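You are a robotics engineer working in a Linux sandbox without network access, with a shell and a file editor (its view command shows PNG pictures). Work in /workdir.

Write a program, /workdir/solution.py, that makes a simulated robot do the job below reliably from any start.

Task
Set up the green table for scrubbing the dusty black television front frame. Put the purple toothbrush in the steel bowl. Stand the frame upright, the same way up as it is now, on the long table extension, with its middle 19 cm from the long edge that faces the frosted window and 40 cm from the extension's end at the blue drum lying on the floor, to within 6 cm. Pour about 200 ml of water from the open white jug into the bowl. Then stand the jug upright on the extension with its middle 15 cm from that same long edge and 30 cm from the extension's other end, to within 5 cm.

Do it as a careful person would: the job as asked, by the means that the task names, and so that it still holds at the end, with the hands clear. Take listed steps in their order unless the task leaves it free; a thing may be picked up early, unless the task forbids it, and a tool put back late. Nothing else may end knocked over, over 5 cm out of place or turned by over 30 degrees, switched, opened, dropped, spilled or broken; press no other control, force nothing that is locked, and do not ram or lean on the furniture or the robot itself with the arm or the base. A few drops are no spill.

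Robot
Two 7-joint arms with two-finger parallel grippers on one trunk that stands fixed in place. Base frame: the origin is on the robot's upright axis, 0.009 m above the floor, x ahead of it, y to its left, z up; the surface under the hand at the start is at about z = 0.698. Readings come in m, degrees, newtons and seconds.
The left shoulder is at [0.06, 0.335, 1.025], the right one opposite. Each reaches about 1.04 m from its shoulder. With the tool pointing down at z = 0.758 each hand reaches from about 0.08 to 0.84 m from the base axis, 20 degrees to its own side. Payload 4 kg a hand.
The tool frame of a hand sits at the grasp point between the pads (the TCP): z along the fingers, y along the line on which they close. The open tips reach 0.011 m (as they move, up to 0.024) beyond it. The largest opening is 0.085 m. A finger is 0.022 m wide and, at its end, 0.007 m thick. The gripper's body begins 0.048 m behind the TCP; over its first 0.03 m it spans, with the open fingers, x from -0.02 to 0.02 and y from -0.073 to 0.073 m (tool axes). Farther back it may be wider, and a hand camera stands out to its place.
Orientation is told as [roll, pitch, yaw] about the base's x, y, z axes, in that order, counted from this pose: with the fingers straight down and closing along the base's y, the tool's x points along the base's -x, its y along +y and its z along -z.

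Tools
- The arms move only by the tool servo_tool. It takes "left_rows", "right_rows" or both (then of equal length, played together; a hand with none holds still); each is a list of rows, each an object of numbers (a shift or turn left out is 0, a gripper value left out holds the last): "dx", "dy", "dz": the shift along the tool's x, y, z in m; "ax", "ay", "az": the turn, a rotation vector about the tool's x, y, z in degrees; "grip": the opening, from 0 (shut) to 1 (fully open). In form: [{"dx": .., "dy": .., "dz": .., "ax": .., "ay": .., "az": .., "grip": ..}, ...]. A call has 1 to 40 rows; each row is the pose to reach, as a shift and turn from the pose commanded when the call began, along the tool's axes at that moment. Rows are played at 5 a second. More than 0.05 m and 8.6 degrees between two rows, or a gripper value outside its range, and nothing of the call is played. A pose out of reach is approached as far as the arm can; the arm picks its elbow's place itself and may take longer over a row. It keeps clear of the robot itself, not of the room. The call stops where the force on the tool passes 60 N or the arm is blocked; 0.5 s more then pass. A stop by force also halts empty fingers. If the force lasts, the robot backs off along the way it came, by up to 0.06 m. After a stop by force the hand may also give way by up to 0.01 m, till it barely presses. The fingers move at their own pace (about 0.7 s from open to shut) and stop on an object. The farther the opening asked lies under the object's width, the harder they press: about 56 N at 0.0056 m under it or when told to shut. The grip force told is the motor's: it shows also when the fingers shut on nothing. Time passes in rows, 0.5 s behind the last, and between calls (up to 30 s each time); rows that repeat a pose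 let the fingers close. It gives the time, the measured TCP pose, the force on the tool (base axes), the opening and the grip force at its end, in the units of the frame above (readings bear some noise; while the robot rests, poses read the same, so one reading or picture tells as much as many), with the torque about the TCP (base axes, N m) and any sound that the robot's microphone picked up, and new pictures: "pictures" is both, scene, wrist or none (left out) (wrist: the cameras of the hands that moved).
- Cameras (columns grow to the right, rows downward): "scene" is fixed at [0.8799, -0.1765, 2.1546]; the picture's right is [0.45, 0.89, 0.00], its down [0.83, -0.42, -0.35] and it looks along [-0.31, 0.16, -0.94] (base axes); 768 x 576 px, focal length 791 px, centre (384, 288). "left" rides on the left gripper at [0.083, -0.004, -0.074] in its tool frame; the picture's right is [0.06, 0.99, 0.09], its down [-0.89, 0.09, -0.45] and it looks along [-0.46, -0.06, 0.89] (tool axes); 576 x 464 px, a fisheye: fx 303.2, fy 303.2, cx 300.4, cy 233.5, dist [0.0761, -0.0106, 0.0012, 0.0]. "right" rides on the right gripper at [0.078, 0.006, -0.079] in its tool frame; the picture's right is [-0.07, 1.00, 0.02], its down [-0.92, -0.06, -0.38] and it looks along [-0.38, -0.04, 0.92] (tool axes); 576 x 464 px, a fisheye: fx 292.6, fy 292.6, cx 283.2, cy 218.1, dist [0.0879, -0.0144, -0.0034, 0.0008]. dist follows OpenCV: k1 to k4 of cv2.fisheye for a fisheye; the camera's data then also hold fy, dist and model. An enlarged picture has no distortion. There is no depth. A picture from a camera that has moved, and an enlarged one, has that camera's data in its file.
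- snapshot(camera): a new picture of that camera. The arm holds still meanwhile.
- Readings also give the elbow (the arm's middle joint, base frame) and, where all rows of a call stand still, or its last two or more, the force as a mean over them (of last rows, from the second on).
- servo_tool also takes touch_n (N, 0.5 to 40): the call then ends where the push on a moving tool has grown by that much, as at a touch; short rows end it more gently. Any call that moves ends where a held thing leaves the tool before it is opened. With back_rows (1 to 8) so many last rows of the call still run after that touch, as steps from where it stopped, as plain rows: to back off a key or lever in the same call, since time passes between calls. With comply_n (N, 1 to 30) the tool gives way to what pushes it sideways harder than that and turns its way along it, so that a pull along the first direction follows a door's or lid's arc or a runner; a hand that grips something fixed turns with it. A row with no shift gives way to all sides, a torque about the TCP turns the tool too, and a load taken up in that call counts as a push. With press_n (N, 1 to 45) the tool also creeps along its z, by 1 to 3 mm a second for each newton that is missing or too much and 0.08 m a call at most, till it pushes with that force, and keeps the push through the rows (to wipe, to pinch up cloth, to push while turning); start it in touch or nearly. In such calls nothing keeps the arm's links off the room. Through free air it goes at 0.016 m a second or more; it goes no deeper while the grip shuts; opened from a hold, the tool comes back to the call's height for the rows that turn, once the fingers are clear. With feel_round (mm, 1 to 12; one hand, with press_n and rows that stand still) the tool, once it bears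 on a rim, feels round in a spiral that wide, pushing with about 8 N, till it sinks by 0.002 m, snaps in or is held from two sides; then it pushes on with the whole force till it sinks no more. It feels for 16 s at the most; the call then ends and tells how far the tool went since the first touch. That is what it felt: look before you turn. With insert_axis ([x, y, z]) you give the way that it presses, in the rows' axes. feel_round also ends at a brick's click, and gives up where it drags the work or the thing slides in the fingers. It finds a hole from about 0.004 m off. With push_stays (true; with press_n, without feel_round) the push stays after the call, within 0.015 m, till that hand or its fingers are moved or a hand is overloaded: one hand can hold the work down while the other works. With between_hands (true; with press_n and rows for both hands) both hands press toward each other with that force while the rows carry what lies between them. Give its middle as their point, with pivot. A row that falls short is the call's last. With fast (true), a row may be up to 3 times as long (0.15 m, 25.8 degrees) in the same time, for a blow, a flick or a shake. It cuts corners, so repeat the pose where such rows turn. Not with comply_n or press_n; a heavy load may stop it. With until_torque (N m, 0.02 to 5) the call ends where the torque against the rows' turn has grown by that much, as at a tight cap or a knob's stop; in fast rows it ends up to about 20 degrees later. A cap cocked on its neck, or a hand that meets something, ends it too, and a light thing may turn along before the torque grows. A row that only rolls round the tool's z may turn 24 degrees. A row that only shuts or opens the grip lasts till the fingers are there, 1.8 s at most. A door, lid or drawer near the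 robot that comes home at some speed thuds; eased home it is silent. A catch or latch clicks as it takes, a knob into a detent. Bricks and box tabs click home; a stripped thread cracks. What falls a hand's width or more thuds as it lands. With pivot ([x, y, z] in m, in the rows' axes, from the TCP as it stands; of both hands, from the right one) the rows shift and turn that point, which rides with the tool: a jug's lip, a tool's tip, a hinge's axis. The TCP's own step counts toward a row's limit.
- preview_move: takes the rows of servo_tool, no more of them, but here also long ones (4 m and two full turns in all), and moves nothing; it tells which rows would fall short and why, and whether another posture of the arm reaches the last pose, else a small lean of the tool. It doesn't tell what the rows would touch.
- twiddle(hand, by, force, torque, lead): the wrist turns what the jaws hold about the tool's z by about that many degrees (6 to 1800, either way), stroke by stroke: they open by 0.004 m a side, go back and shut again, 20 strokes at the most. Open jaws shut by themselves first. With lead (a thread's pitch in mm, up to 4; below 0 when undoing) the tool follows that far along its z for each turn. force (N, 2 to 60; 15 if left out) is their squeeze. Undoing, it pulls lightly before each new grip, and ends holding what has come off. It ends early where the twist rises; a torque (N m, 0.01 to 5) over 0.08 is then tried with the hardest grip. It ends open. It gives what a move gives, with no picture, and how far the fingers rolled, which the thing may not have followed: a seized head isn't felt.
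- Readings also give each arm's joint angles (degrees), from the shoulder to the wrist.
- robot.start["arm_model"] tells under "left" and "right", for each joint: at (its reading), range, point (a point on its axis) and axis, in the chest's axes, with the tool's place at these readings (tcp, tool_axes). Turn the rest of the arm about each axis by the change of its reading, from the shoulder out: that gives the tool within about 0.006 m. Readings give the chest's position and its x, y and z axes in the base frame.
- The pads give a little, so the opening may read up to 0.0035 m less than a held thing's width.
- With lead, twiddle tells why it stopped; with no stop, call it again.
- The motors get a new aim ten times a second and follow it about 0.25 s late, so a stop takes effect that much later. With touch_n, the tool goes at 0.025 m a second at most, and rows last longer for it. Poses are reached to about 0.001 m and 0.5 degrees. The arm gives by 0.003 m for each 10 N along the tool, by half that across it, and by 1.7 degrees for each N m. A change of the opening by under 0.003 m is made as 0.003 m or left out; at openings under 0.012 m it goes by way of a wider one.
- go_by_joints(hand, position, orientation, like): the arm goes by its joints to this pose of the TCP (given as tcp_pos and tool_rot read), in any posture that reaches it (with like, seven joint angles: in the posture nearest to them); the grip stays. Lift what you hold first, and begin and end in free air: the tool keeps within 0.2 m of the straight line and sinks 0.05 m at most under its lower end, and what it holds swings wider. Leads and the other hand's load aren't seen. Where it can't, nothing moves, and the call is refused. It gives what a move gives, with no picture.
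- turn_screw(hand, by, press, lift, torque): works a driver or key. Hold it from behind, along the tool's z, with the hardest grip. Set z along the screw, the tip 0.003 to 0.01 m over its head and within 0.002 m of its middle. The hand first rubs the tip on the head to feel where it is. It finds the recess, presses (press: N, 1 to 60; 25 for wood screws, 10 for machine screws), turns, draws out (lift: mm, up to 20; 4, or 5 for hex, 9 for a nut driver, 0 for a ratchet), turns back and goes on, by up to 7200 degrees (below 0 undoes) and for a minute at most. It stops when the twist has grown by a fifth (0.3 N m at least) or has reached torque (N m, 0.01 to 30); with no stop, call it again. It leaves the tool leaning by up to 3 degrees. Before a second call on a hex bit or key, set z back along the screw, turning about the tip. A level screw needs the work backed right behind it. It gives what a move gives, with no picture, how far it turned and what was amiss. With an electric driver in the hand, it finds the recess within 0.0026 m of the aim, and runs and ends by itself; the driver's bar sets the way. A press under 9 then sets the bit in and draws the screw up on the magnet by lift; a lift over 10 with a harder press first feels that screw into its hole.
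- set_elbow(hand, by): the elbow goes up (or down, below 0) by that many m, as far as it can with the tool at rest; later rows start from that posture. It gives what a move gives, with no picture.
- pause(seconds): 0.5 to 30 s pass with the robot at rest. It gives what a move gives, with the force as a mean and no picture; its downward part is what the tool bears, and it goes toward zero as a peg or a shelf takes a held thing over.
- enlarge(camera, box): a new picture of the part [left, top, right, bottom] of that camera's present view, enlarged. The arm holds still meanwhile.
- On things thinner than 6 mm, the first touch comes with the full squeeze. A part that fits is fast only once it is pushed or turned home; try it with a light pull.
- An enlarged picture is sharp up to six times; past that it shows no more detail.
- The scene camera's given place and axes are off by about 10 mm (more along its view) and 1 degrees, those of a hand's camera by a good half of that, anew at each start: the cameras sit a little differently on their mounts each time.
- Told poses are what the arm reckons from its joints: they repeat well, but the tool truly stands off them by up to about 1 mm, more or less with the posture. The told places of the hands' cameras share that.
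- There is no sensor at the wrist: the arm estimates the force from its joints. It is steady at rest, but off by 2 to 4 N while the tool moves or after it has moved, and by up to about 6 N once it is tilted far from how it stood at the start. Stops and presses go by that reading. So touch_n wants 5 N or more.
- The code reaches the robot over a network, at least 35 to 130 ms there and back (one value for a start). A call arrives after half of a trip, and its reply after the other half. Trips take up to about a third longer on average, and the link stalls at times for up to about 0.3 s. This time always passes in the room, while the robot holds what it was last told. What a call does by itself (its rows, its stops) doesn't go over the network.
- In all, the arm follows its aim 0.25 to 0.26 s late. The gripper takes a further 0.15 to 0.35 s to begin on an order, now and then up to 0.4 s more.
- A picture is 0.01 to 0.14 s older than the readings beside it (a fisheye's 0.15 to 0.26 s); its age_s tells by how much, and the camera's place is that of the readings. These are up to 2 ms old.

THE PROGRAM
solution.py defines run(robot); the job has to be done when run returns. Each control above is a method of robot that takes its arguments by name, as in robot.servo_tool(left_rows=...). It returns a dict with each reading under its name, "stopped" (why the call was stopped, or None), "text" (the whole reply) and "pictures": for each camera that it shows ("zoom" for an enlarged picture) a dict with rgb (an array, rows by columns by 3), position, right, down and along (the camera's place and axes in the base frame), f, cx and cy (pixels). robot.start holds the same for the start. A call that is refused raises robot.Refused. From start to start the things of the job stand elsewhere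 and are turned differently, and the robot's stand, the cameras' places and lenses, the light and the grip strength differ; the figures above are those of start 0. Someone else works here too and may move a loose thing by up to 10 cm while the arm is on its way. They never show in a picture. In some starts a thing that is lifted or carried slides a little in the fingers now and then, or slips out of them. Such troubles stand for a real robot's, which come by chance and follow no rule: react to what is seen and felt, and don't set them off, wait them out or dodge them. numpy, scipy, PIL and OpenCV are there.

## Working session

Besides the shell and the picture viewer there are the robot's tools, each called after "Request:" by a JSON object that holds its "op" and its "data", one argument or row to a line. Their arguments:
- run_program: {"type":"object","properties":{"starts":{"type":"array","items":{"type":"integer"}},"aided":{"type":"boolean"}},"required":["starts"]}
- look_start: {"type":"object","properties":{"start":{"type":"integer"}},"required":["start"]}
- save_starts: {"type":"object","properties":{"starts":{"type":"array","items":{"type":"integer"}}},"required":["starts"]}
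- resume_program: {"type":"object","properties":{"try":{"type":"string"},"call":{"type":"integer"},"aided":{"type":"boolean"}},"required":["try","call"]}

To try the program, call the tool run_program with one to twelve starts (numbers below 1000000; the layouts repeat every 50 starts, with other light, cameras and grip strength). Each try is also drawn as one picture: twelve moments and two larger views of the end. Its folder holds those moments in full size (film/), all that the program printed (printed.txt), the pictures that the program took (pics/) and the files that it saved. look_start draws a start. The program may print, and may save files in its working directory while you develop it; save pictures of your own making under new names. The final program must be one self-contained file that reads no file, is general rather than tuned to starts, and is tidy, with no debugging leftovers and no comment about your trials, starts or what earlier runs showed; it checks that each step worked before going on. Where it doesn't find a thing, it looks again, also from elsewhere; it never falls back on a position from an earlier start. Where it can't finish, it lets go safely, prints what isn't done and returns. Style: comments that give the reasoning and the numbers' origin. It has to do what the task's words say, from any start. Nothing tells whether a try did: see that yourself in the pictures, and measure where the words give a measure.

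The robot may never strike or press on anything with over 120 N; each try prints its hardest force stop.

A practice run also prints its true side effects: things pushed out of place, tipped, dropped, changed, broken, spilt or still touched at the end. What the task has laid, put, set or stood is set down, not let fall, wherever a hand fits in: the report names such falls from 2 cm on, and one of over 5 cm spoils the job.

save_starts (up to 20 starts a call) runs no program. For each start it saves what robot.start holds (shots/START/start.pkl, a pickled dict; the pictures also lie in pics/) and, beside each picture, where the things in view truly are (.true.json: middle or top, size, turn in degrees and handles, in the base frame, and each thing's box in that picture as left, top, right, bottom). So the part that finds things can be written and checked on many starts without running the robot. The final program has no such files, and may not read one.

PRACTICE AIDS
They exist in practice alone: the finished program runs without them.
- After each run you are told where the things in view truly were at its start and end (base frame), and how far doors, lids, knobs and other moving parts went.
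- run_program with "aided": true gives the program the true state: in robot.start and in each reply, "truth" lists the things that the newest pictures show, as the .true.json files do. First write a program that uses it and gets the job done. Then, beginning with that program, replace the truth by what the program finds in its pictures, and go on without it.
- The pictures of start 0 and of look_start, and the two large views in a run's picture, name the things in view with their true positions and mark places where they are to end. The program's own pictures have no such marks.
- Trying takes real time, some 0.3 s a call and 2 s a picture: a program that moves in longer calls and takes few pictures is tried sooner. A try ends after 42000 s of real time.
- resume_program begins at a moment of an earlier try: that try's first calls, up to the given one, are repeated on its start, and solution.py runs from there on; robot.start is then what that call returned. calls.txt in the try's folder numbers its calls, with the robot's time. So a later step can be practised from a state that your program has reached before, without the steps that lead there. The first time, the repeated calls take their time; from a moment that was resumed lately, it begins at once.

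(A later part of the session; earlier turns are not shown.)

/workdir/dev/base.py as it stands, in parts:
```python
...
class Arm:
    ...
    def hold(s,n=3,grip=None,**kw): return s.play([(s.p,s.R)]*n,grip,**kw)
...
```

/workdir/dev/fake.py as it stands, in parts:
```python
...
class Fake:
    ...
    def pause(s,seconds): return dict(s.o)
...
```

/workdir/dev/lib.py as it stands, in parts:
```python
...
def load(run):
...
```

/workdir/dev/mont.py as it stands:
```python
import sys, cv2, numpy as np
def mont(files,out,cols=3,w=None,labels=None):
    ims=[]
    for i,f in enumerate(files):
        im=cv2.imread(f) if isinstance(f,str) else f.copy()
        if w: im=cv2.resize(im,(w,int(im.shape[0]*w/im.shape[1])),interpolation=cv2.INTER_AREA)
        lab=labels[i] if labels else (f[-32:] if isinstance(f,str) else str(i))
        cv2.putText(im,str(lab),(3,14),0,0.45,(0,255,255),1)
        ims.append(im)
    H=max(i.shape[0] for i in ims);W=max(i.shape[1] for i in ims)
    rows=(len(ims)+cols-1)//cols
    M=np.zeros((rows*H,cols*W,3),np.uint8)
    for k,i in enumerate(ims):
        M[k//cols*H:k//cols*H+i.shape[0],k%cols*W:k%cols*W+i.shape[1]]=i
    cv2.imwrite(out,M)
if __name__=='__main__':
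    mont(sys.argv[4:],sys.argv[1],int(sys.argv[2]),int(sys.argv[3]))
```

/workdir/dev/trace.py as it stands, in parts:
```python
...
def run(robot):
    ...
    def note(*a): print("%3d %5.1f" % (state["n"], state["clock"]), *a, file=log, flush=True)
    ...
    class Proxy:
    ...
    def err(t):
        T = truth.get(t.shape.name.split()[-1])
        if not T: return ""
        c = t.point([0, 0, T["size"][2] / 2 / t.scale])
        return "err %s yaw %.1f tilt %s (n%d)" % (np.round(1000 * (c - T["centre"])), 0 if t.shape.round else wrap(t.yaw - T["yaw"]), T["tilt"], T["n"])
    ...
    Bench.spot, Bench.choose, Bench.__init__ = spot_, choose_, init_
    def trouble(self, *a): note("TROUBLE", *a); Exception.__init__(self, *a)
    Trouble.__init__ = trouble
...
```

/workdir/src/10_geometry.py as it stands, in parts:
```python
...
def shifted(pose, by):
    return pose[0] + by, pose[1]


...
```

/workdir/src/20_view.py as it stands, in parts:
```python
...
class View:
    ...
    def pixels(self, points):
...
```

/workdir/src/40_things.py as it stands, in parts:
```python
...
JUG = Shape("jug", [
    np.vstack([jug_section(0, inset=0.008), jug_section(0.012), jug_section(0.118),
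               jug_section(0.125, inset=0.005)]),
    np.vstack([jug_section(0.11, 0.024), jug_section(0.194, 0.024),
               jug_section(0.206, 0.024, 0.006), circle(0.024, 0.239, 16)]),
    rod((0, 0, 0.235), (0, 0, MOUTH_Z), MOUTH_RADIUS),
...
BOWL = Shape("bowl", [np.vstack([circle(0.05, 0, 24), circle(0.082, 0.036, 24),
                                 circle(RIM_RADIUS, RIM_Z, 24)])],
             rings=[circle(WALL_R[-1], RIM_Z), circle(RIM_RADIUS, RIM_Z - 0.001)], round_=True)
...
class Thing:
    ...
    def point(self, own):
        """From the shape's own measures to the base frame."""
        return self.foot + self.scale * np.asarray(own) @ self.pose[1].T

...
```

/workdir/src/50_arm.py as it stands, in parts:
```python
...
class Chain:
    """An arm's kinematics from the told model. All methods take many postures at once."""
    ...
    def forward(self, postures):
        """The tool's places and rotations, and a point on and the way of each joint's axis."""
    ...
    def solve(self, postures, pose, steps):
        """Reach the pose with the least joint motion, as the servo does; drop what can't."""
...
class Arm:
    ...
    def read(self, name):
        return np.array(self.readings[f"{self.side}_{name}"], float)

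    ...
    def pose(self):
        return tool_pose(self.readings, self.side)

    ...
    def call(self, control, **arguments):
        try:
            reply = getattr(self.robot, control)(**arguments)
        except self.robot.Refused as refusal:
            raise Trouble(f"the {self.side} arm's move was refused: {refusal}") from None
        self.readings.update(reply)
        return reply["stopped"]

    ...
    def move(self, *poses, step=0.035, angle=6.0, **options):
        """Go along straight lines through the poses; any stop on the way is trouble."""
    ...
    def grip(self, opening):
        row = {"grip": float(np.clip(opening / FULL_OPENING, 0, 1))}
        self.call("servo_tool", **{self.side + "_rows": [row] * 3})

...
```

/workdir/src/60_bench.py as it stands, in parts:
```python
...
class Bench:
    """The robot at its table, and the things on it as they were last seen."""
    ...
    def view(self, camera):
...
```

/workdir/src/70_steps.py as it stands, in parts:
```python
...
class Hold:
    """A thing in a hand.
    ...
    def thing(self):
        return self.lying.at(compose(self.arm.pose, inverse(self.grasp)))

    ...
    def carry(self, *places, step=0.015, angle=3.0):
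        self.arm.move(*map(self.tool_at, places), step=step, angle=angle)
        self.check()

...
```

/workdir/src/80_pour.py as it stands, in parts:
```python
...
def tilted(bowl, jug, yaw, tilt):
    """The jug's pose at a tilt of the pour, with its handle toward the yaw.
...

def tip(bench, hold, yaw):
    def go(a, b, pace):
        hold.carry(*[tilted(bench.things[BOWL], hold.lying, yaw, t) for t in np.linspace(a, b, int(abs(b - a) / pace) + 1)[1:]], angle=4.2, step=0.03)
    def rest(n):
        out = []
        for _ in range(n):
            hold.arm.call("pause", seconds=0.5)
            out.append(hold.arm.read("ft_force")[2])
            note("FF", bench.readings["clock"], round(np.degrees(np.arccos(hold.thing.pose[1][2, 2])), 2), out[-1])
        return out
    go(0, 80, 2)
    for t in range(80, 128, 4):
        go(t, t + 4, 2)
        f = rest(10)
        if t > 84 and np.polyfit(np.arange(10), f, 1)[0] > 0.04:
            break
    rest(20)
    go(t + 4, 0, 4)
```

```bash
cd /workdir && cut -c1-190 runs/011_start2/log.txt | grep -v -e go_by -e pause -e FF | tail -n +18; grep FF runs/011_start2/log.txt | awk '{if($5!=p){printf "\n%s %s: ",$4,$5;p=$5}; printf "%s ",$6}'
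```

```text
 44  88.0 servo r 1 [0.7625, -0.0441, 0.7509] F [0.4, -0.7, -1.8] w 0.0316 0.0 [25 65  8 56 -9 40  3] 
 45  88.7 servo r 1 [0.7633, -0.0434, 0.7479] F [0.1, -0.5, -1.3] w 0.0316 0.1 [25 66  8 55 -9 40  3] 
 46  90.5 servo r 3 [0.7633, -0.0434, 0.7481] F [0.0, -0.5, -0.8] w 0.0108 56.0 [25 66  8 55 -9 40  3] 
 46  90.5 WAY 0.00 right [25. 65.  8. 55. -9. 39.  3.]
 47  94.6 servo r 17 [0.5879, -0.2494, 0.8948] F [0.3, -1.4, 0.8] w 0.0108 55.1 [14 47  8 64 -3 82 14] 
 50  94.6 SPOT bowl True m0.52 [ 0.619  -0.2394] 0.0 s0.963 err [-0.  3. -0.] yaw 0.0 tilt 0 (n50) 0.4s
 51  96.7 servo r 5 [0.5886, -0.2495, 0.8252] F [-0.3, -0.3, 0.9] w 0.0108 55.9 [14 52  8 69 -3 72 14] 
 52  99.5 servo r 11 [0.5889, -0.2498, 0.8081] F [-1.3, -1.2, 1.8] w 0.0108 55.2 [14 53  9 70 -5 70 15] 
 53 101.1 servo r 3 [0.5891, -0.2496, 0.8077] F [-1.0, -1.4, 1.5] w 0.0324 0.1 [14 53  9 69 -5 71 15] 
 54 102.4 servo r 4 [0.5886, -0.2495, 0.9481] F [-1.5, -1.3, 0.0] w 0.0324 0.0 [14 45  9 59 -3 89 14] 
 60 106.7 SPOT television frame True m0.53 [0.7849 0.1878] -74.7 s1.001 err [ 2. -0. -1.] yaw 0.3 tilt 0 (n60) 2.9s
 60 106.7 WAY 0.31 left [ 30.  53.  -7.  90. 118.  76. 125.]
 65 120.7 servo l 3 [0.7725, 0.1677, 1.0334] F [-0.5, 0.3, 0.9] w 0.0852 0.1 [ 30  52  -7  90 118  76 125] 
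 68 120.7 SPOT television frame True m0.50 [0.7818 0.1973] -75.3 s1.002 err [-1.  9. -1.] yaw -0.3 tilt 0 (n68) 3.0s
 68 120.7 SPOT jug True m0.51 [ 0.3427 -0.1817] -91.9 s1.004 err [ 1.  0. -0.] yaw 0.1 tilt 0 (n68) 1.3s
 68 120.7 SPOT bowl True m0.51 [ 0.6214 -0.2419] 0.0 s0.971 err [-1. -2. -0.] yaw 0.0 tilt 0 (n68) 0.1s
 69 127.0 servo l 7 [0.851, 0.2164, 1.0336] F [-0.4, 0.2, 1.6] w 0.0852 0.0 [ 24  56  -3  80 122  65 128] 
 70 129.8 servo l 3 [0.8508, 0.2162, 1.0335] F [-0.6, 1.6, -3.0] w 0.0343 55.7 [ 24  56  -3  80 122  66 128] 
 70 129.8 WAY 0.25 left [ 24.  56.  -3.  80. 122.  66. 128.]
 71 132.3 servo l 6 [0.8506, 0.2162, 1.0586] F [-0.6, 1.0, -2.8] w 0.0343 55.7 [ 23  54  -4  80 122  65 130] 
 72 137.2 servo l 21 [0.5449, 0.1679, 1.0596] F [0.3, 0.9, -3.3] w 0.0343 55.9 [ 44  38 -14 127 105  94 108] 
 73 142.0 servo l 26 [0.5457, 0.1673, 1.0309] F [1.0, 1.0, -1.4] w 0.0343 55.3 [ 45  42 -13 127 106  95 103] STOP stopped in row 21 (left hand): the force on the tool changed by as much as w
 74 143.7 servo l 3 [0.5448, 0.1671, 1.0314] F [0.0, 0.8, 1.8] w 0.0852 0.0 [ 45  43 -13 127 105  96 103] 
 75 145.3 servo l 5 [0.4882, 0.1452, 1.0315] F [0.8, 1.4, 3.1] w 0.0852 0.1 [ 53  43 -16 129  96 100 101] 
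 81 153.6 SPOT television frame True m0.43 [0.4771 0.1445] -78.2 s1.009 err [ 0.  0. -3.] yaw -0.2 tilt 0 (n81) 2.8s
 84 153.6 SPOT jug True m0.50 [ 0.343  -0.1812] -91.9 s1.007 err [ 1.  1. -0.] yaw 0.1 tilt 0 (n84) 1.5s
 84 153.6 WAY 0.00 right [-83.  66. -54. 114. -14.  64. 129.]
 84 153.6 WAY 0.00 right [-83.  66. -54. 114. -14.  64. 129.]
 88 169.2 servo r 3 [0.3382, -0.3313, 0.9176] F [-0.5, 2.6, -5.1] w 0.0852 0.1 [-83  67 -54 114 -13  64 128] 
 91 169.2 SPOT television frame True m0.42 [0.4772 0.1445] -78.2 s1.007 err [ 0.  1. -3.] yaw -0.2 tilt 0 (n91) 2.7s
 91 169.2 SPOT jug True m0.43 [ 0.343  -0.1811] -92.4 s1.007 err [ 1.  1. -0.] yaw -0.4 tilt 0 (n91) 1.2s
 91 169.2 SPOT bowl True m0.45 [ 0.6211 -0.2371] 0.0 s0.961 err [-1.  3. -0.] yaw 0.0 tilt 0 (n91) 0.1s
 92 174.8 servo r 3 [0.3382, -0.3313, 0.9176] F [-0.1, 2.4, -5.3] w 0.0604 0.0 [-83  67 -54 114 -13  64 128] 
 93 176.9 servo r 7 [0.3393, -0.2447, 0.8935] F [-0.3, 2.0, -3.7] w 0.0604 0.1 [-76  71 -55 125 -17  45 131] 
 94 178.7 servo r 3 [0.3398, -0.2451, 0.8934] F [-0.5, 2.0, -3.4] w 0.0236 55.5 [-76  71 -55 125 -17  45 131] 
 95 180.4 servo r 6 [0.3405, -0.245, 0.9177] F [-2.0, 2.4, -14.8] w 0.0236 55.4 [-77  67 -58 126 -19  46 129] 
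 95 180.4 WAY 0.00 right [-77.  67. -58. 126. -19.  46. 129.]
 96 183.3 servo r 10 [0.4262, -0.2679, 0.9189] F [-1.9, 3.3, -16.6] w 0.0236 55.9 [-73  68 -58 116 -25  46 128] 
 97 191.8 servo r 40 [0.4985, -0.2801, 0.8875] F [-2.5, 4.0, -15.5] w 0.024 55.6 [-48  75 -34  84 -36  83  59] 
 98 193.6 servo r 2 [0.5015, -0.2805, 0.8894] F [-1.8, 3.6, -13.7] w 0.024 55.5 [-48  75 -34  83 -37  84  56] 
109 205.1 servo r 2 [0.5043, -0.2818, 0.8884] F [-3.5, 4.3, -15.3] w 0.024 55.2 [-47  76 -33  82 -38  86  52] 
120 216.7 servo r 2 [0.5066, -0.2817, 0.8902] F [-3.7, 2.9, -14.7] w 0.024 55.5 [-46  76 -32  82 -39  87  49] 
131 228.2 servo r 2 [0.5089, -0.282, 0.8905] F [-2.7, 3.6, -14.8] w 0.024 55.5 [-46  77 -32  81 -40  88  45] 
142 239.6 servo r 2 [0.5102, -0.2827, 0.8919] F [-1.4, 4.6, -14.0] w 0.024 55.4 [-46  77 -31  80 -41  89  42] 
173 276.9 servo r 26 [0.4267, -0.2675, 0.9184] F [-1.7, 2.0, -13.1] w 0.024 55.5 [-73  69 -58 116 -24  46 127] 
173 276.9 WAY 0.15 right [-73.  69. -58. 116. -24.  46. 127.]
174 281.7 servo r 21 [0.3837, -0.495, 0.9194] F [-0.6, 3.4, -12.5] w 0.0236 55.2 [-89  68 -50  91 -15  81 127] 
175 286.2 servo r 26 [0.3842, -0.4959, 0.893] F [-1.4, 2.4, -8.9] w 0.0236 55.5 [-88  71 -48  90 -13  80 128] STOP stopped in row 20 (right hand): the force on the tool changed by as much as
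176 288.7 servo r 3 [0.3836, -0.4954, 0.8921] F [-1.5, 3.4, -5.8] w 0.06 0.0 [-88  71 -48  90 -13  80 128] 
177 290.2 servo r 5 [0.3682, -0.5519, 0.9081] F [-0.5, 3.0, -4.5] w 0.06 0.0 [-90  71 -48  80 -12  90 127] 

194.7 84.33: -13.8 -13.7 -14.0 -13.7 -13.6 -13.8 -13.7 -13.6 -13.5 -13.8 
206.1 88.04: -15.2 -15.1 -15.2 -15.1 -15.1 -15.3 -15.4 -15.3 -15.2 -15.0 
217.8 91.67: -13.9 
218.8 91.84: -13.4 -13.6 -13.3 -13.4 -13.5 -13.4 -13.3 -13.3 -13.6 
229.2 95.99: -15.2 -14.9 -15.0 -14.9 -15.0 -15.1 -14.9 -14.9 -15.0 -15.0 
240.7 100.06: -13.7 -13.6 
242.8 100.08: -13.4 -13.0 
244.9 100.18: -13.4 -12.9 -12.9 
248.0 100.21: -12.6 -12.9 -12.5 -12.4 -12.3 -12.3 -12.5 -12.2 -12.2 -12.2 -12.4 -12.2 -12.2 
261.7 100.23: -12.2 -11.8 -11.8 -11.8 -12.0 -11.7 -11.5 
269.0 100.33: -12.0 -11.7 -11.9 
```

View /workdir/runs/011_start2/film.png

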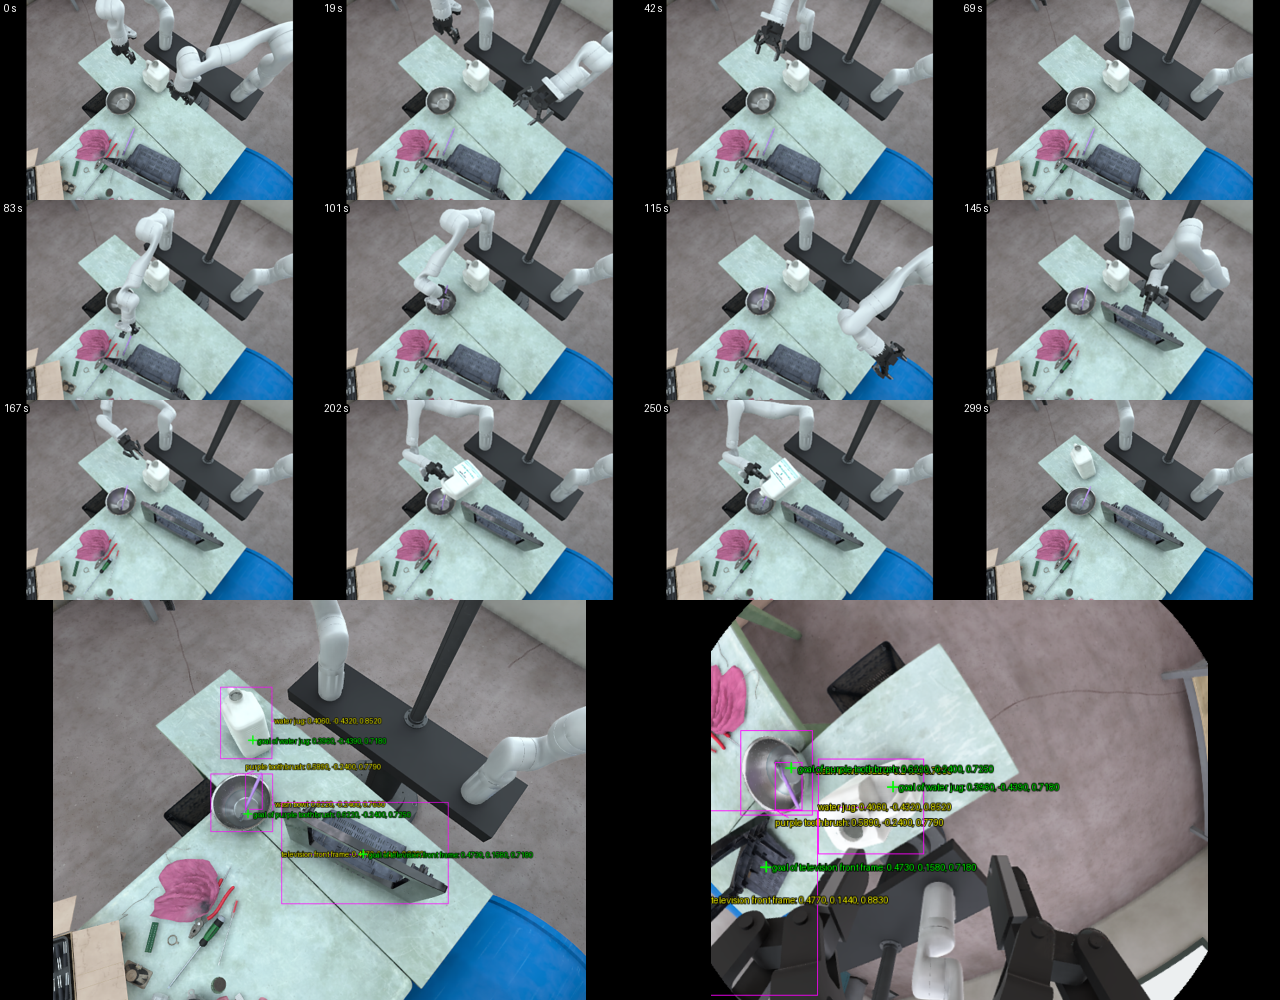

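```bash
cd /workdir
cat dev/e2.py dev/e5.py | cut -c1-200; grep -n "" runs/011_start2/calls.txt | sed -n 92,99p
cat > dev/x_weigh.py <<'E'


def run(robot):
    bench = Bench(robot); arm = bench.right
    def f(s=3):
        arm.call("pause", seconds=s); return round(float(arm.read("ft_force")[2]), 2)
    P = arm.pose
    print('rest .5', [f(0.5) for _ in range(8)]); print('rest 2', [f(2) for _ in range(8)])
    for name, d in (('up', 0.01 * Z), ('down', -0.008 * Z), ('x', 0.02 * X)):
        out = []
        for _ in range(5):
            arm.move(shifted(P, d), P, step=0.005); out.append(f())
        print(name, out)
    out = []
    for k in range(10):
        arm.move(shifted(P, 0.002 * k * Z)); out.append(f(1.5))
    print('2mm steps', out)
    out = []
    for k in range(6):
        arm.call("servo_tool", right_rows=[{"az": 2.0 * (-1) ** (k // 3)}]); out.append(f(2))
    print('roll', out)
    out = []
    for k in range(4):
        arm.call("servo_tool", right_rows=[{"az": 0.0}]); out.append(f(2))
    print('still', out)
    for k in range(3):
        arm.move(shifted(P, -0.021 * Z), step=0.004); a = f(); z0 = arm.pose[0][2]; arm.grip(0.05); b = f(); print('release', a, b, b - a, z0, arm.pose[0][2])
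        arm.move(shifted(P, -0.0245 * Z)); arm.grip(0); arm.move(P, step=0.005)
E
./b dev/x_weigh.py
```

```text
def run(robot):
    L=Arm(robot,'left'); R=Arm(robot,'right'); T=truth(robot.start)
    pics={}
    def snap(name,cam,box=None):
        if box: o=robot.enlarge(camera=cam,box=box); pics[name]=o['pictures']['zoom']
        else: o=robot.snapshot(camera=cam); pics[name]=o['pictures'][cam]
        return o
    j=T['water jug']; J=np.array([*j['centre'][:2],j['foot_top_z'][0]]); yaw=j['yaw']
    h=rot(Z,yaw)@[1,0,0]; s=np.cross(Z,h)
    home(L); home(R); p,Rl=look(L,J+s*0.25+Z*0.25,J+Z*0.16); L.go(p+Z*0.15,Rl)
    L.go(*look(L,J+s*0.25+Z*0.25,J+Z*0.16)); print(L.state()); snap('side','left'); snap('sidez','left',[150,70,450,370]); snap('sidez2','left',[250,190,420,350])
    ch=Chain(robot.start,'right')
    Rg=tool(yaw,20,1); g=np.array(j['handles'][0])+Z*0.005
    pre=g-Rg[:,2]*0.12
    q=best_posture(ch,[(pre+Z*0.15,Rg),(pre,Rg),(g,Rg),(g+Z*0.1,Rg)])
    R.go(pre+Z*0.15,Rg); print(R.state()); snap('r0','right')
    R.go(pre); snap('r1','right'); snap('r1z','right',[130,80,440,400]); print(R.state())
    R.go(g,step=0.02,grip=0.6); snap('r2','right'); print(R.state())
    R.hold(5); print(R.state())
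    R.hold(5,grip=0); print(R.state()); snap('r3','right'); snap('s3','left')
    for k in range(4):
        R.go(R.p+Z*0.01,step=0.005); R.hold(3); print(R.state()); print(truth(snap(f'lift{k}','left'))['water jug'])
    for k in range(3):
        R.take(robot.pause(seconds=3)); print(R.state())
    for d in (0.02,-0.02,0.02,-0.02,0.005,-0.005):
        R.go(R.p+Z*d,step=0.005); R.take(robot.pause(seconds=2)); print(d,R.state())
    print(truth(snap('end','left'))['water jug']); snap('r4','right')
    pickle.dump(pics,open('pics.pkl','wb'))
def run(robot):
    L=Arm(robot,'left'); R=Arm(robot,'right'); log=[]
    home(L); home(R); R.go([0.4,-0.55,1.2])
    rng=np.random.default_rng(0)
    for k in range(22):
        p=rng.uniform([0.4,0.1,1.15],[0.7,0.5,1.25]); Rt=tool(180+rng.uniform(-50,50),rng.uniform(5,70))@rot(Z,rng.uniform(-40,40))
        ln=L.line(p,Rt); n=3 if k<14 else 40
        for i in range(0,len(ln),n):
            q0=L.get('joint angles'); a=(L.p,L.R); o=L.play(ln[i:i+n]); log.append((q0,a,ln[i:i+n],L.get('joint angles'),'out of reach' in o['text'],o['clock']))
    o=robot.preview_move(left_rows=L.rows([(L.p+[0.1,0,0],L.R),(L.p+[0.7,0,0],L.R)])); print(o)
    o=robot.preview_move(left_rows=L.rows([(L.p+[0.01,0,0],L.R)])); print(o)
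    pickle.dump(log,open('log.pkl','wb'))
92:92 174.8 s servo_tool
93:93 176.9 s servo_tool
94:94 178.7 s servo_tool
95:95 180.4 s servo_tool
96:96 183.3 s servo_tool
97:97 191.8 s servo_tool
98:98 193.6 s servo_tool
99:99 194.7 s pause
1382 solution.py
```

Request:
{"op": "resume_program", "data": {
  "try": "011_start2",
  "call": 95,
  "aided": true
}}

```text
start 2: the program ran to its end; ended at 399 s after 107 calls; force stops 0; side effects: water jug is still touched; water jug stands propped on something; picture: runs/012_start2/film.png
truly, at the start (base frame, m): purple toothbrush middle [0.779, -0.037, 0.726], turned 20.0 degrees; wash bowl middle [0.619, -0.242, 0.763], turned -94.0 degrees; television front frame middle [0.783, 0.188, 0.883], turned -75.0 degrees; table extension top [0.458, -0.092, 0.718], turned -94.0 degrees; water jug middle [0.342, -0.182, 0.852], turned -92.0 degrees
truly, at the end (base frame, m): purple toothbrush middle [0.591, -0.249, 0.779], turned 21.0 degrees; wash bowl middle [0.622, -0.24, 0.763], turned -94.0 degrees; television front frame middle [0.477, 0.144, 0.883], turned -78.0 degrees; table extension top [0.458, -0.092, 0.718], turned -94.0 degrees; water jug middle [0.342, -0.202, 0.863], turned -93.0 degrees
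truly, parts that move: pliers handle turns from 0 (shut) to 32 (open) degrees: 0.1 at the start, 0.1 to 0.1 on the way, 0.1 at the end; television channel up key slides from 0 (shut) to 2 (open) mm: -0 at the start, -0 to -0 on the way, -0 at the end
rest .5 [-14.8, -14.9, -14.9, -14.9, -14.8, -14.8, -15.1, -14.9]
rest 2 [-15.1, -15.0, -15.0, -15.1, -14.9, -15.0, -14.6, -14.8]
up [-13.5, -13.5, -13.5, -13.7, -13.4]
down [-14.5, -14.5, -15.4, -15.9, -15.1]
x [-14.9, -15.6, -14.6, -14.6, -14.5]
2mm steps [-15.1, -15.5, -15.3, -14.8, -15.6, -15.9, -16.0, -15.5, -15.5, -15.3]
roll [-15.2, -13.4, -14.8, -15.3, -14.5, -14.0]
still [-13.8, -13.9, -13.8, -13.9]
release -6.2 -3.6 2.6 0.8978 0.8976
release -6.7 -4.2 2.5 0.8979 0.8983
release -6.9 -2.2 4.7 0.8975 0.8977
```

```bash
cd /workdir && cat > dev/x_weigh.py <<'E'


def run(robot):
    import pickle
    bench = Bench(robot); arm = bench.right; data = []
    def f(tag, s=0.5):
        arm.call("pause", seconds=s); data.append((tag, bench.readings["clock"], arm.posture, np.r_[arm.read("ft_force"), arm.read("moment")]))
    for _ in range(100): f('rest')
    for k in range(48):
        d = (-1) ** (k // 3)
        arm.call("servo_tool", right_rows=[{"az": -2.0 * d, "dy": 0.002 * d, "dx": 0.001 * d}]); f('m%d' % (k % 6), 1.5)
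    for k in range(24):
        d = (-1) ** (k // 3)
        arm.call("servo_tool", right_rows=[{"az": -2.0 * d}]); f('r%d' % (k % 6), 1.5)
    pickle.dump(data, open('data.pkl', 'wb'))
    print(bench.readings['text'])
E
./b dev/x_weigh.py
```

```text
1370 solution.py
```

Request:
{"op": "resume_program", "data": {
  "try": "011_start2",
  "call": 109
}}

```text
start 2: the program ran to its end; ended at 512 s after 244 calls; force stops 0; side effects: water jug tipped; spilled 16 ml or g; water jug is still touched; something was spilt; water jug does not stay where it was left; picture: runs/013_start2/film.png
truly, at the start (base frame, m): purple toothbrush middle [0.779, -0.037, 0.726], turned 20.0 degrees; wash bowl middle [0.619, -0.242, 0.763], turned -94.0 degrees; television front frame middle [0.783, 0.188, 0.883], turned -75.0 degrees; table extension top [0.458, -0.092, 0.718], turned -94.0 degrees; water jug middle [0.342, -0.182, 0.852], turned -92.0 degrees
truly, at the end (base frame, m): purple toothbrush middle [0.599, -0.257, 0.779], turned 16.0 degrees; wash bowl middle [0.632, -0.25, 0.765], turned -98.0 degrees; television front frame middle [0.477, 0.144, 0.883], turned -78.0 degrees; table extension top [0.458, -0.092, 0.718], turned -94.0 degrees; water jug middle [0.486, -0.211, 0.871], turned -110.0 degrees; white offcut of wire middle [0.888, -0.317, 0.72]; steel scriber middle [0.863, -0.12, 0.721], turned 17.0 degrees
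clock: 512.4
left_tcp_pos: [0.3941, 0.6074, 1.2198]
left_tool_rot: [0.0, 5.0, -140.1]
left_ft_force: [0.0, -1.1, -1.3]
left_mean force: [-0.01, -1.08, -1.23]
left_moment: [0.28, -0.03, -0.04]
left_gripper_width: 0.0852
left_gripper_force: 0.1
left_joint angles: [-38.0, 14.8, 3.0, 57.3, -0.9, 102.9, 0.8]
left_elbow: [0.1421, 0.4009, 1.4309]
right_tcp_pos: [0.5032, -0.282, 0.8886]
right_tool_rot: [-89.8, 1.8, -174.3]
right_ft_force: [-1.2, 2.2, -13.7]
right_mean force: [-1.17, 2.49, -13.79]
right_moment: [-0.26, -0.47, 0.14]
right_gripper_width: 0.024
right_gripper_force: 55.6
right_joint angles: [-47.0, 76.2, -33.1, 81.7, -37.7, 86.4, 52.4]
right_elbow: [0.334, -0.6331, 1.1289]
chest position: [0.0001, -0.0001, 1.0249]
chest axes: [[1.0, 0.0, -0.0001], [0.0, 1.0, 0.0001], [0.0001, -0.0001, 1.0]]
```

```bash
cd /workdir && cat > /tmp/d.py <<'E'
exec(open('dev/lib.py').read())
D=pickle.load(open('runs/013_start2/data.pkl','rb')); ch=Chain(pickle.load(open('shots/2/start.pkl','rb')),'right')
Q=np.array([d[2] for d in D]); W=np.array([d[3] for d in D]); tcp,R,P,A=ch.forward(Q)
J=np.concatenate([np.cross(A,tcp[:,None]-P),A],2); T=np.einsum('nij,nj->ni',J,W)
np.set_printoptions(precision=2)
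print('J z',J[0][:,2])
for name,s in (('rest',slice(0,100)),('m',slice(100,148)),('r',slice(148,172))):
    print(name,W[s].std(0),T[s].std(0)); print(np.corrcoef(W[s].T))
    C=np.cov(W[s].T); lever=R[0][:,2]*0.066*[1,1,0]; u=np.r_[Z,np.cross(lever,Z)]; w=np.linalg.solve(C,u); w/=w@u; print('best',w,np.sqrt(w@C@w))
x=W[:100]-W[:100].mean(0); print([ (x[k:,2]*x[:100-k,2]).mean().round(4) for k in range(8)])
for i in list(range(100,124))+list(range(148,166)): print(D[i][0],Q[i]-Q[i-1],W[i],T[i]-T[100:].mean(0))
E
python3 /tmp/d.py
```

```text
J z [ 0.   -0.27 -0.36  0.07 -0.2   0.24 -0.  ]
rest [0.13 0.13 0.13 0.02 0.02 0.02] [0.06 0.06 0.05 0.05 0.02 0.02 0.02]
[[ 1.   -0.    0.11 -0.16  0.01  0.88]
 [-0.    1.   -0.08  0.16  0.08  0.09]
 [ 0.11 -0.08  1.   -0.91 -0.36  0.02]
 [-0.16  0.16 -0.91  1.    0.44 -0.03]
 [ 0.01  0.08 -0.36  0.44  1.    0.32]
 [ 0.88  0.09  0.02 -0.03  0.32  1.  ]]
best [ 0.1  -0.05  0.71  4.46 -0.25 -0.44] 0.0400036921922829
m [0.65 0.65 0.94 0.18 0.1  0.15] [0.34 0.31 0.41 0.25 0.23 0.29 0.1 ]
[[ 1.    0.07 -0.06  0.16  0.02  0.66]
 [ 0.07  1.    0.07 -0.03 -0.09  0.14]
 [-0.06  0.07  1.   -0.05 -0.17  0.12]
 [ 0.16 -0.03 -0.05  1.    0.1   0.16]
 [ 0.02 -0.09 -0.17  0.1   1.   -0.07]
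 [ 0.66  0.14  0.12  0.16 -0.07  1.  ]]
best [ 0.24 -0.03  0.88  1.71  1.42 -1.56] 0.8508081503818586
r [0.4  0.59 0.75 0.18 0.08 0.08] [0.28 0.23 0.37 0.21 0.21 0.24 0.08]
[[ 1.    0.21  0.15 -0.27 -0.15  0.52]
 [ 0.21  1.    0.18 -0.21  0.04  0.2 ]
 [ 0.15  0.18  1.    0.11 -0.23  0.04]
 [-0.27 -0.21  0.11  1.   -0.21  0.02]
 [-0.15  0.04 -0.23 -0.21  1.    0.13]
 [ 0.52  0.2   0.04  0.02  0.13  1.  ]]
best [ 0.06 -0.17  0.93  0.8   3.05 -0.73] 0.7078421485490537
[np.float64(0.018), np.float64(0.0018), np.float64(0.0035), np.float64(0.0021), np.float64(0.0036), np.float64(0.0013), np.float64(0.0045), np.float64(0.0013)]
m0 [-0.1  0.5 -0.4 -0.4  0.4 -0.2  1.7] [ -2.3    3.6  -15.1   -0.39  -0.43   0.16] [ 0.13  0.35  0.28  0.17  0.35 -0.02  0.05]
m1 [-0.1  0.4 -0.5 -0.5  0.5 -0.1  1.9] [ -2.9    3.1  -13.9   -0.76  -0.65  -0.1 ] [-0.32 -0.37  0.19 -0.11  0.35 -0.04  0.23]
m2 [ 0.   0.5 -0.4 -0.4  0.4 -0.2  1.5] [ -2.3    3.5  -15.    -0.63  -0.27  -0.18] [-0.24  0.28  0.7  -0.04  0.25 -0.33 -0.14]
m3 [ 0.  -0.5  0.4  0.5 -0.4  0.1 -1.7] [ -1.6    3.8  -15.3   -0.35  -0.51   0.01] [ 0.04  0.35  0.25 -0.15  0.11 -0.26  0.13]
m4 [ 0.1 -0.5  0.4  0.4 -0.4  0.1 -1.4] [ -1.5    3.6  -14.9   -0.51  -0.38   0.07] [ 0.    0.17  0.28 -0.15  0.13 -0.27 -0.01]
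m5 [ 0.1 -0.6  0.5  0.5 -0.5  0.1 -1.9] [ -1.6    4.   -15.3   -0.39  -0.33   0.23] [ 0.34  0.44  0.22  0.13  0.24 -0.17 -0.05]
m0 [ 0.   0.7 -0.4 -0.5  0.4 -0.1  1.6] [ -2.     5.1  -14.8   -0.65  -0.35  -0.01] [ 0.62  0.27  0.13  0.25  0.2  -0.34 -0.06]
m1 [-0.2  0.3 -0.5 -0.3  0.5 -0.2  1.9] [ -1.8    4.2  -15.    -0.27  -0.44   0.14] [0.36 0.43 0.04 0.2  0.13 0.   0.07]
m2 [-0.1  0.6 -0.5 -0.5  0.4 -0.1  1.7] [ -2.4    4.7  -14.3   -0.63  -0.39  -0.1 ] [ 0.38  0.14  0.12  0.27  0.18 -0.13 -0.02]
m3 [ 0.1 -0.6  0.5  0.5 -0.4  0.1 -1.7] [ -1.8    3.8  -14.3   -0.45  -0.3   -0.09] [-0.05  0.16  0.14  0.03 -0.08 -0.1  -0.09]
m4 [ 0.1 -0.4  0.5  0.4 -0.5  0.2 -1.8] [ -1.5    3.1  -14.9   -0.5   -0.29  -0.06] [-0.35  0.18  0.46 -0.28  0.01 -0.33 -0.1 ]
m5 [ 0.1 -0.5  0.4  0.4 -0.4  0.1 -1.6] [ -1.9    3.3  -16.7   -0.38  -0.39  -0.04] [-0.22  0.73  0.91 -0.2   0.39 -0.61  0.01]
m0 [-0.1  0.5 -0.5 -0.4  0.4 -0.1  1.7] [ -2.     4.1  -15.6   -0.4   -0.32   0.23] [ 0.41  0.57  0.41  0.26  0.42 -0.16 -0.06]
m1 [-0.1  0.6 -0.4 -0.5  0.4 -0.1  1.6] [ -1.3    4.1  -14.3   -0.62  -0.32   0.15] [ 0.3   0.01  0.09 -0.06  0.09 -0.19 -0.08]
m2 [ 0.   0.4 -0.5 -0.3  0.5 -0.2  1.8] [ -1.1    4.2  -13.9   -0.78  -0.54   0.07] [ 0.26 -0.37 -0.09 -0.36  0.05 -0.31  0.12]
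m3 [ 0.  -0.7  0.6  0.5 -0.4  0.  -1.8] [ -1.6    3.3  -13.8   -0.73  -0.44   0.01] [-0.18 -0.34  0.09 -0.29  0.05 -0.18  0.02]
m4 [ 0.1 -0.2  0.3  0.2 -0.4  0.4 -1.5] [ -1.1    4.1  -14.2   -0.62  -0.46   0.19] [ 0.32 -0.15 -0.12 -0.2   0.05 -0.21  0.06]
m5 [ 0.  -0.5  0.5  0.5 -0.4  0.1 -1.7] [ -1.3    3.8  -15.2   -0.59  -0.38   0.12] [ 0.12  0.17  0.33 -0.23  0.19 -0.44 -0.02]
m0 [ 0.   0.4 -0.4 -0.5  0.4 -0.2  1.6] [ -2.9    3.6  -14.1   -0.6   -0.44  -0.26] [-0.26 -0.01  0.2   0.12  0.1  -0.09  0.03]
m1 [-0.1  0.4 -0.5 -0.3  0.3 -0.2  1.5] [ -2.6    3.4  -13.9   -0.74  -0.43  -0.03] [-0.13 -0.21  0.23  0.05  0.29 -0.03  0.01]
m2 [-0.1  0.6 -0.4 -0.4  0.5 -0.1  1.8] [ -2.2    3.   -13.    -0.71  -0.49   0.13] [-0.16 -0.54 -0.12 -0.07  0.15  0.24  0.08]
m3 [ 0.  -0.6  0.4  0.5 -0.4  0.1 -1.5] [ -2.6    3.4  -14.4   -0.64  -0.37  -0.13] [-0.23  0.03  0.4   0.04  0.23 -0.14 -0.04]
m4 [ 0.1 -0.5  0.4  0.4 -0.4  0.1 -1.7] [ -2.4    4.5  -13.7   -0.78  -0.31   0.07] [ 0.44 -0.14 -0.03  0.34  0.24 -0.02 -0.11]
m5 [ 0.1 -0.3  0.5  0.3 -0.5  0.2 -1.8] [ -1.8    2.5  -15.1   -0.42  -0.18   0.03] [-0.52  0.33  0.65 -0.15  0.13 -0.21 -0.2 ]
r0 [-0.2  0.1 -0.3  0.1  0.4 -0.4  1.6] [ -2.1    3.1  -13.6   -0.59  -0.37  -0.05] [-0.32 -0.28  0.03 -0.09 -0.04  0.01 -0.03]
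r1 [-0.3  0.3 -0.6 -0.1  0.3  0.   1.7] [ -1.1    3.9  -14.3   -0.66  -0.39   0.22] [ 0.26 -0.2   0.04 -0.23  0.12 -0.23 -0.02]
r2 [-0.2  0.1 -0.4  0.   0.4 -0.3  1.6] [ -1.5    4.3  -14.1   -0.62  -0.4    0.14] [ 0.37 -0.16 -0.08 -0.01  0.1  -0.11 -0.  ]
r3 [ 0.2 -0.3  0.5  0.  -0.4  0.2 -1.7] [ -1.4    3.5  -14.3   -0.48  -0.42   0.12] [-0.01 -0.09  0.01 -0.17  0.02 -0.08  0.03]
r4 [ 0.3 -0.1  0.4  0.1 -0.3  0.2 -1.5] [ -1.7    3.6  -14.3   -0.57  -0.2    0.15] [ 0.08  0.04  0.21  0.06  0.11 -0.08 -0.2 ]
r5 [ 0.2  0.   0.4 -0.2 -0.4  0.4 -1.6] [ -2.2    3.7  -13.    -0.36  -0.37   0.02] [ 0.02 -0.18 -0.48  0.28 -0.24  0.38 -0.01]
r0 [-0.2 -0.1 -0.3  0.1  0.4 -0.3  1.3] [ -1.4    3.4  -14.2   -0.57  -0.32   0.06] [-0.11 -0.1   0.11 -0.2  -0.02 -0.18 -0.08]
r1 [-0.2  0.6 -0.6 -0.3  0.3  0.   1.8] [ -1.7    2.8  -15.3   -0.67  -0.31   0.11] [-0.31  0.08  0.76 -0.34  0.4  -0.4  -0.1 ]
r2 [-0.3  0.  -0.5  0.2  0.5 -0.4  1.9] [ -2.     4.1  -15.5   -0.46  -0.34  -0.02] [ 0.15  0.38  0.49  0.05  0.27 -0.31 -0.05]
r3 [ 0.2 -0.2  0.5  0.  -0.4  0.2 -1.6] [ -1.9    3.5  -15.4   -0.31  -0.42   0.08] [-0.02  0.37  0.36 -0.02  0.22 -0.14  0.05]
r4 [ 0.3 -0.1  0.4  0.  -0.4  0.2 -1.6] [ -0.8    4.   -14.1   -0.58  -0.42   0.13] [ 0.2  -0.2  -0.15 -0.32 -0.12 -0.25  0.02]
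r5 [ 0.3 -0.1  0.6 -0.2 -0.4  0.5 -2.1] [ -1.4    4.1  -12.7   -0.44  -0.42   0.15] [ 0.29 -0.37 -0.74  0.09 -0.35  0.3   0.03]
r0 [-0.2 -0.1 -0.5  0.1  0.4 -0.3  1.7] [ -1.4    2.3  -13.5   -0.27  -0.45   0.04] [-0.62 -0.26 -0.2  -0.32 -0.31  0.22  0.08]
r1 [-0.2  0.1 -0.5  0.   0.5 -0.3  1.7] [ -2.     2.3  -15.7   -0.36  -0.45  -0.01] [-0.64  0.29  0.73 -0.34  0.3  -0.26  0.07]
r2 [-0.4  0.2 -0.4  0.2  0.2 -0.5  1.6] [ -2.4    2.7  -14.7   -0.56  -0.45  -0.05] [-0.48 -0.07  0.5  -0.18  0.29 -0.12  0.05]
r3 [ 0.2  0.   0.4  0.  -0.4  0.3 -1.6] [ -1.9    2.9  -14.9   -0.61  -0.13   0.06] [-0.31  0.15  0.71 -0.09  0.26 -0.24 -0.27]
r4 [ 0.2 -0.1  0.4 -0.1 -0.3  0.3 -1.2] [ -1.7    3.5  -14.9   -0.06  -0.3    0.1 ] [-0.01  0.51  0.06  0.17 -0.1   0.13 -0.05]
r5 [ 0.3 -0.3  0.6  0.1 -0.5  0.2 -2.2] [ -2.     3.2  -14.3   -0.19  -0.37   0.11] [-0.12  0.23 -0.07  0.15 -0.07  0.22  0.01]
```

```bash
cd /workdir
python3 - <<'E'
p='src/80_pour.py'; s=open(p).read()
i=s.index('def tip(')
s=s[:i]+'''def tip(bench, hold, yaw):
    def go(a, b, pace):
        hold.carry(*[tilted(bench.things[BOWL], hold.lying, yaw, t) for t in np.linspace(a, b, int(np.ceil(abs(b - a) / pace)) + 1)[1:]], angle=4.2, step=0.03)
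    def weigh():
        hold.arm.call("pause", seconds=0.5)
        note("FF", bench.readings["clock"], tilt, hold.arm.read("mean force")[2])
        return bench.readings["clock"], hold.arm.read("mean force")[2] / 0.00981
    tilt = 78
    go(0, tilt, 2)
    poured, flow, last = 0, 0, bench.readings["clock"]
    done = False
    while not done and tilt < 125:
        go(tilt, tilt + 3, 2); tilt += 3
        rest = [weigh() for _ in range(3)]
        while True:
            rest.append(weigh())
            t, v = np.array(rest).T
            first, now = np.polyfit(t[:4], v[:4], 1)[0], np.polyfit(t[-4:], v[-4:], 1)[0]
            total = poured + (flow + first) / 2 * (t[0] - last) + v[-1] - v[0]
            done = total + now * 1.5 >= 200
            if done or now < 6:
                break
        poured, flow, last = (total, now, t[-1]) if total > 15 else (0, 0, t[-1])
        note("POURED", tilt, total, now)
    go(tilt, 0, 4)
    for cam in ("scene", "left"):
        v = bench.view(cam); px = v.pixels(bench.things[BOWL].point(BOWL.corners)); c = (px.max(0) + px.min(0)) / 2; r = np.ptp(px, axis=0).max() * 0.6
        try: bench.robot.enlarge(camera=cam, box=[int(c[0] - r), int(c[1] - r), int(c[0] + r), int(c[1] + r)])
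        except Exception as e: note(e)
'''
open(p,'w').write(s)
p='src/70_steps.py'; s=open(p).read()
s=s.replace('''        self.arm.move(*map(self.tool_at, places), step=step, angle=angle)
''','''        self.arm.move(*map(self.tool_at, places), step=step, angle=angle)
''')
open(p,'w').write(s)
p='dev/trace.py'; s=open(p).read()
s=s.replace('''    def trouble(self''','''    carry = Hold.carry
    def carry_(self, *a, **k):
        try: carry(self, *a, **k)
        finally:
            if truth and len(a) != 2 or truth and self.shape is not JUG:
                Proxy().snapshot(camera=self.arm.side); note("HELD", self.shape.name, err(self.thing), "mytilt %.0f" % np.degrees(np.arccos(min(1, self.thing.pose[1][2, 2]))))
    Hold.carry = carry_
    def trouble(self''')
open(p,'w').write(s)
E
./b
```

```text
1372 solution.py
```

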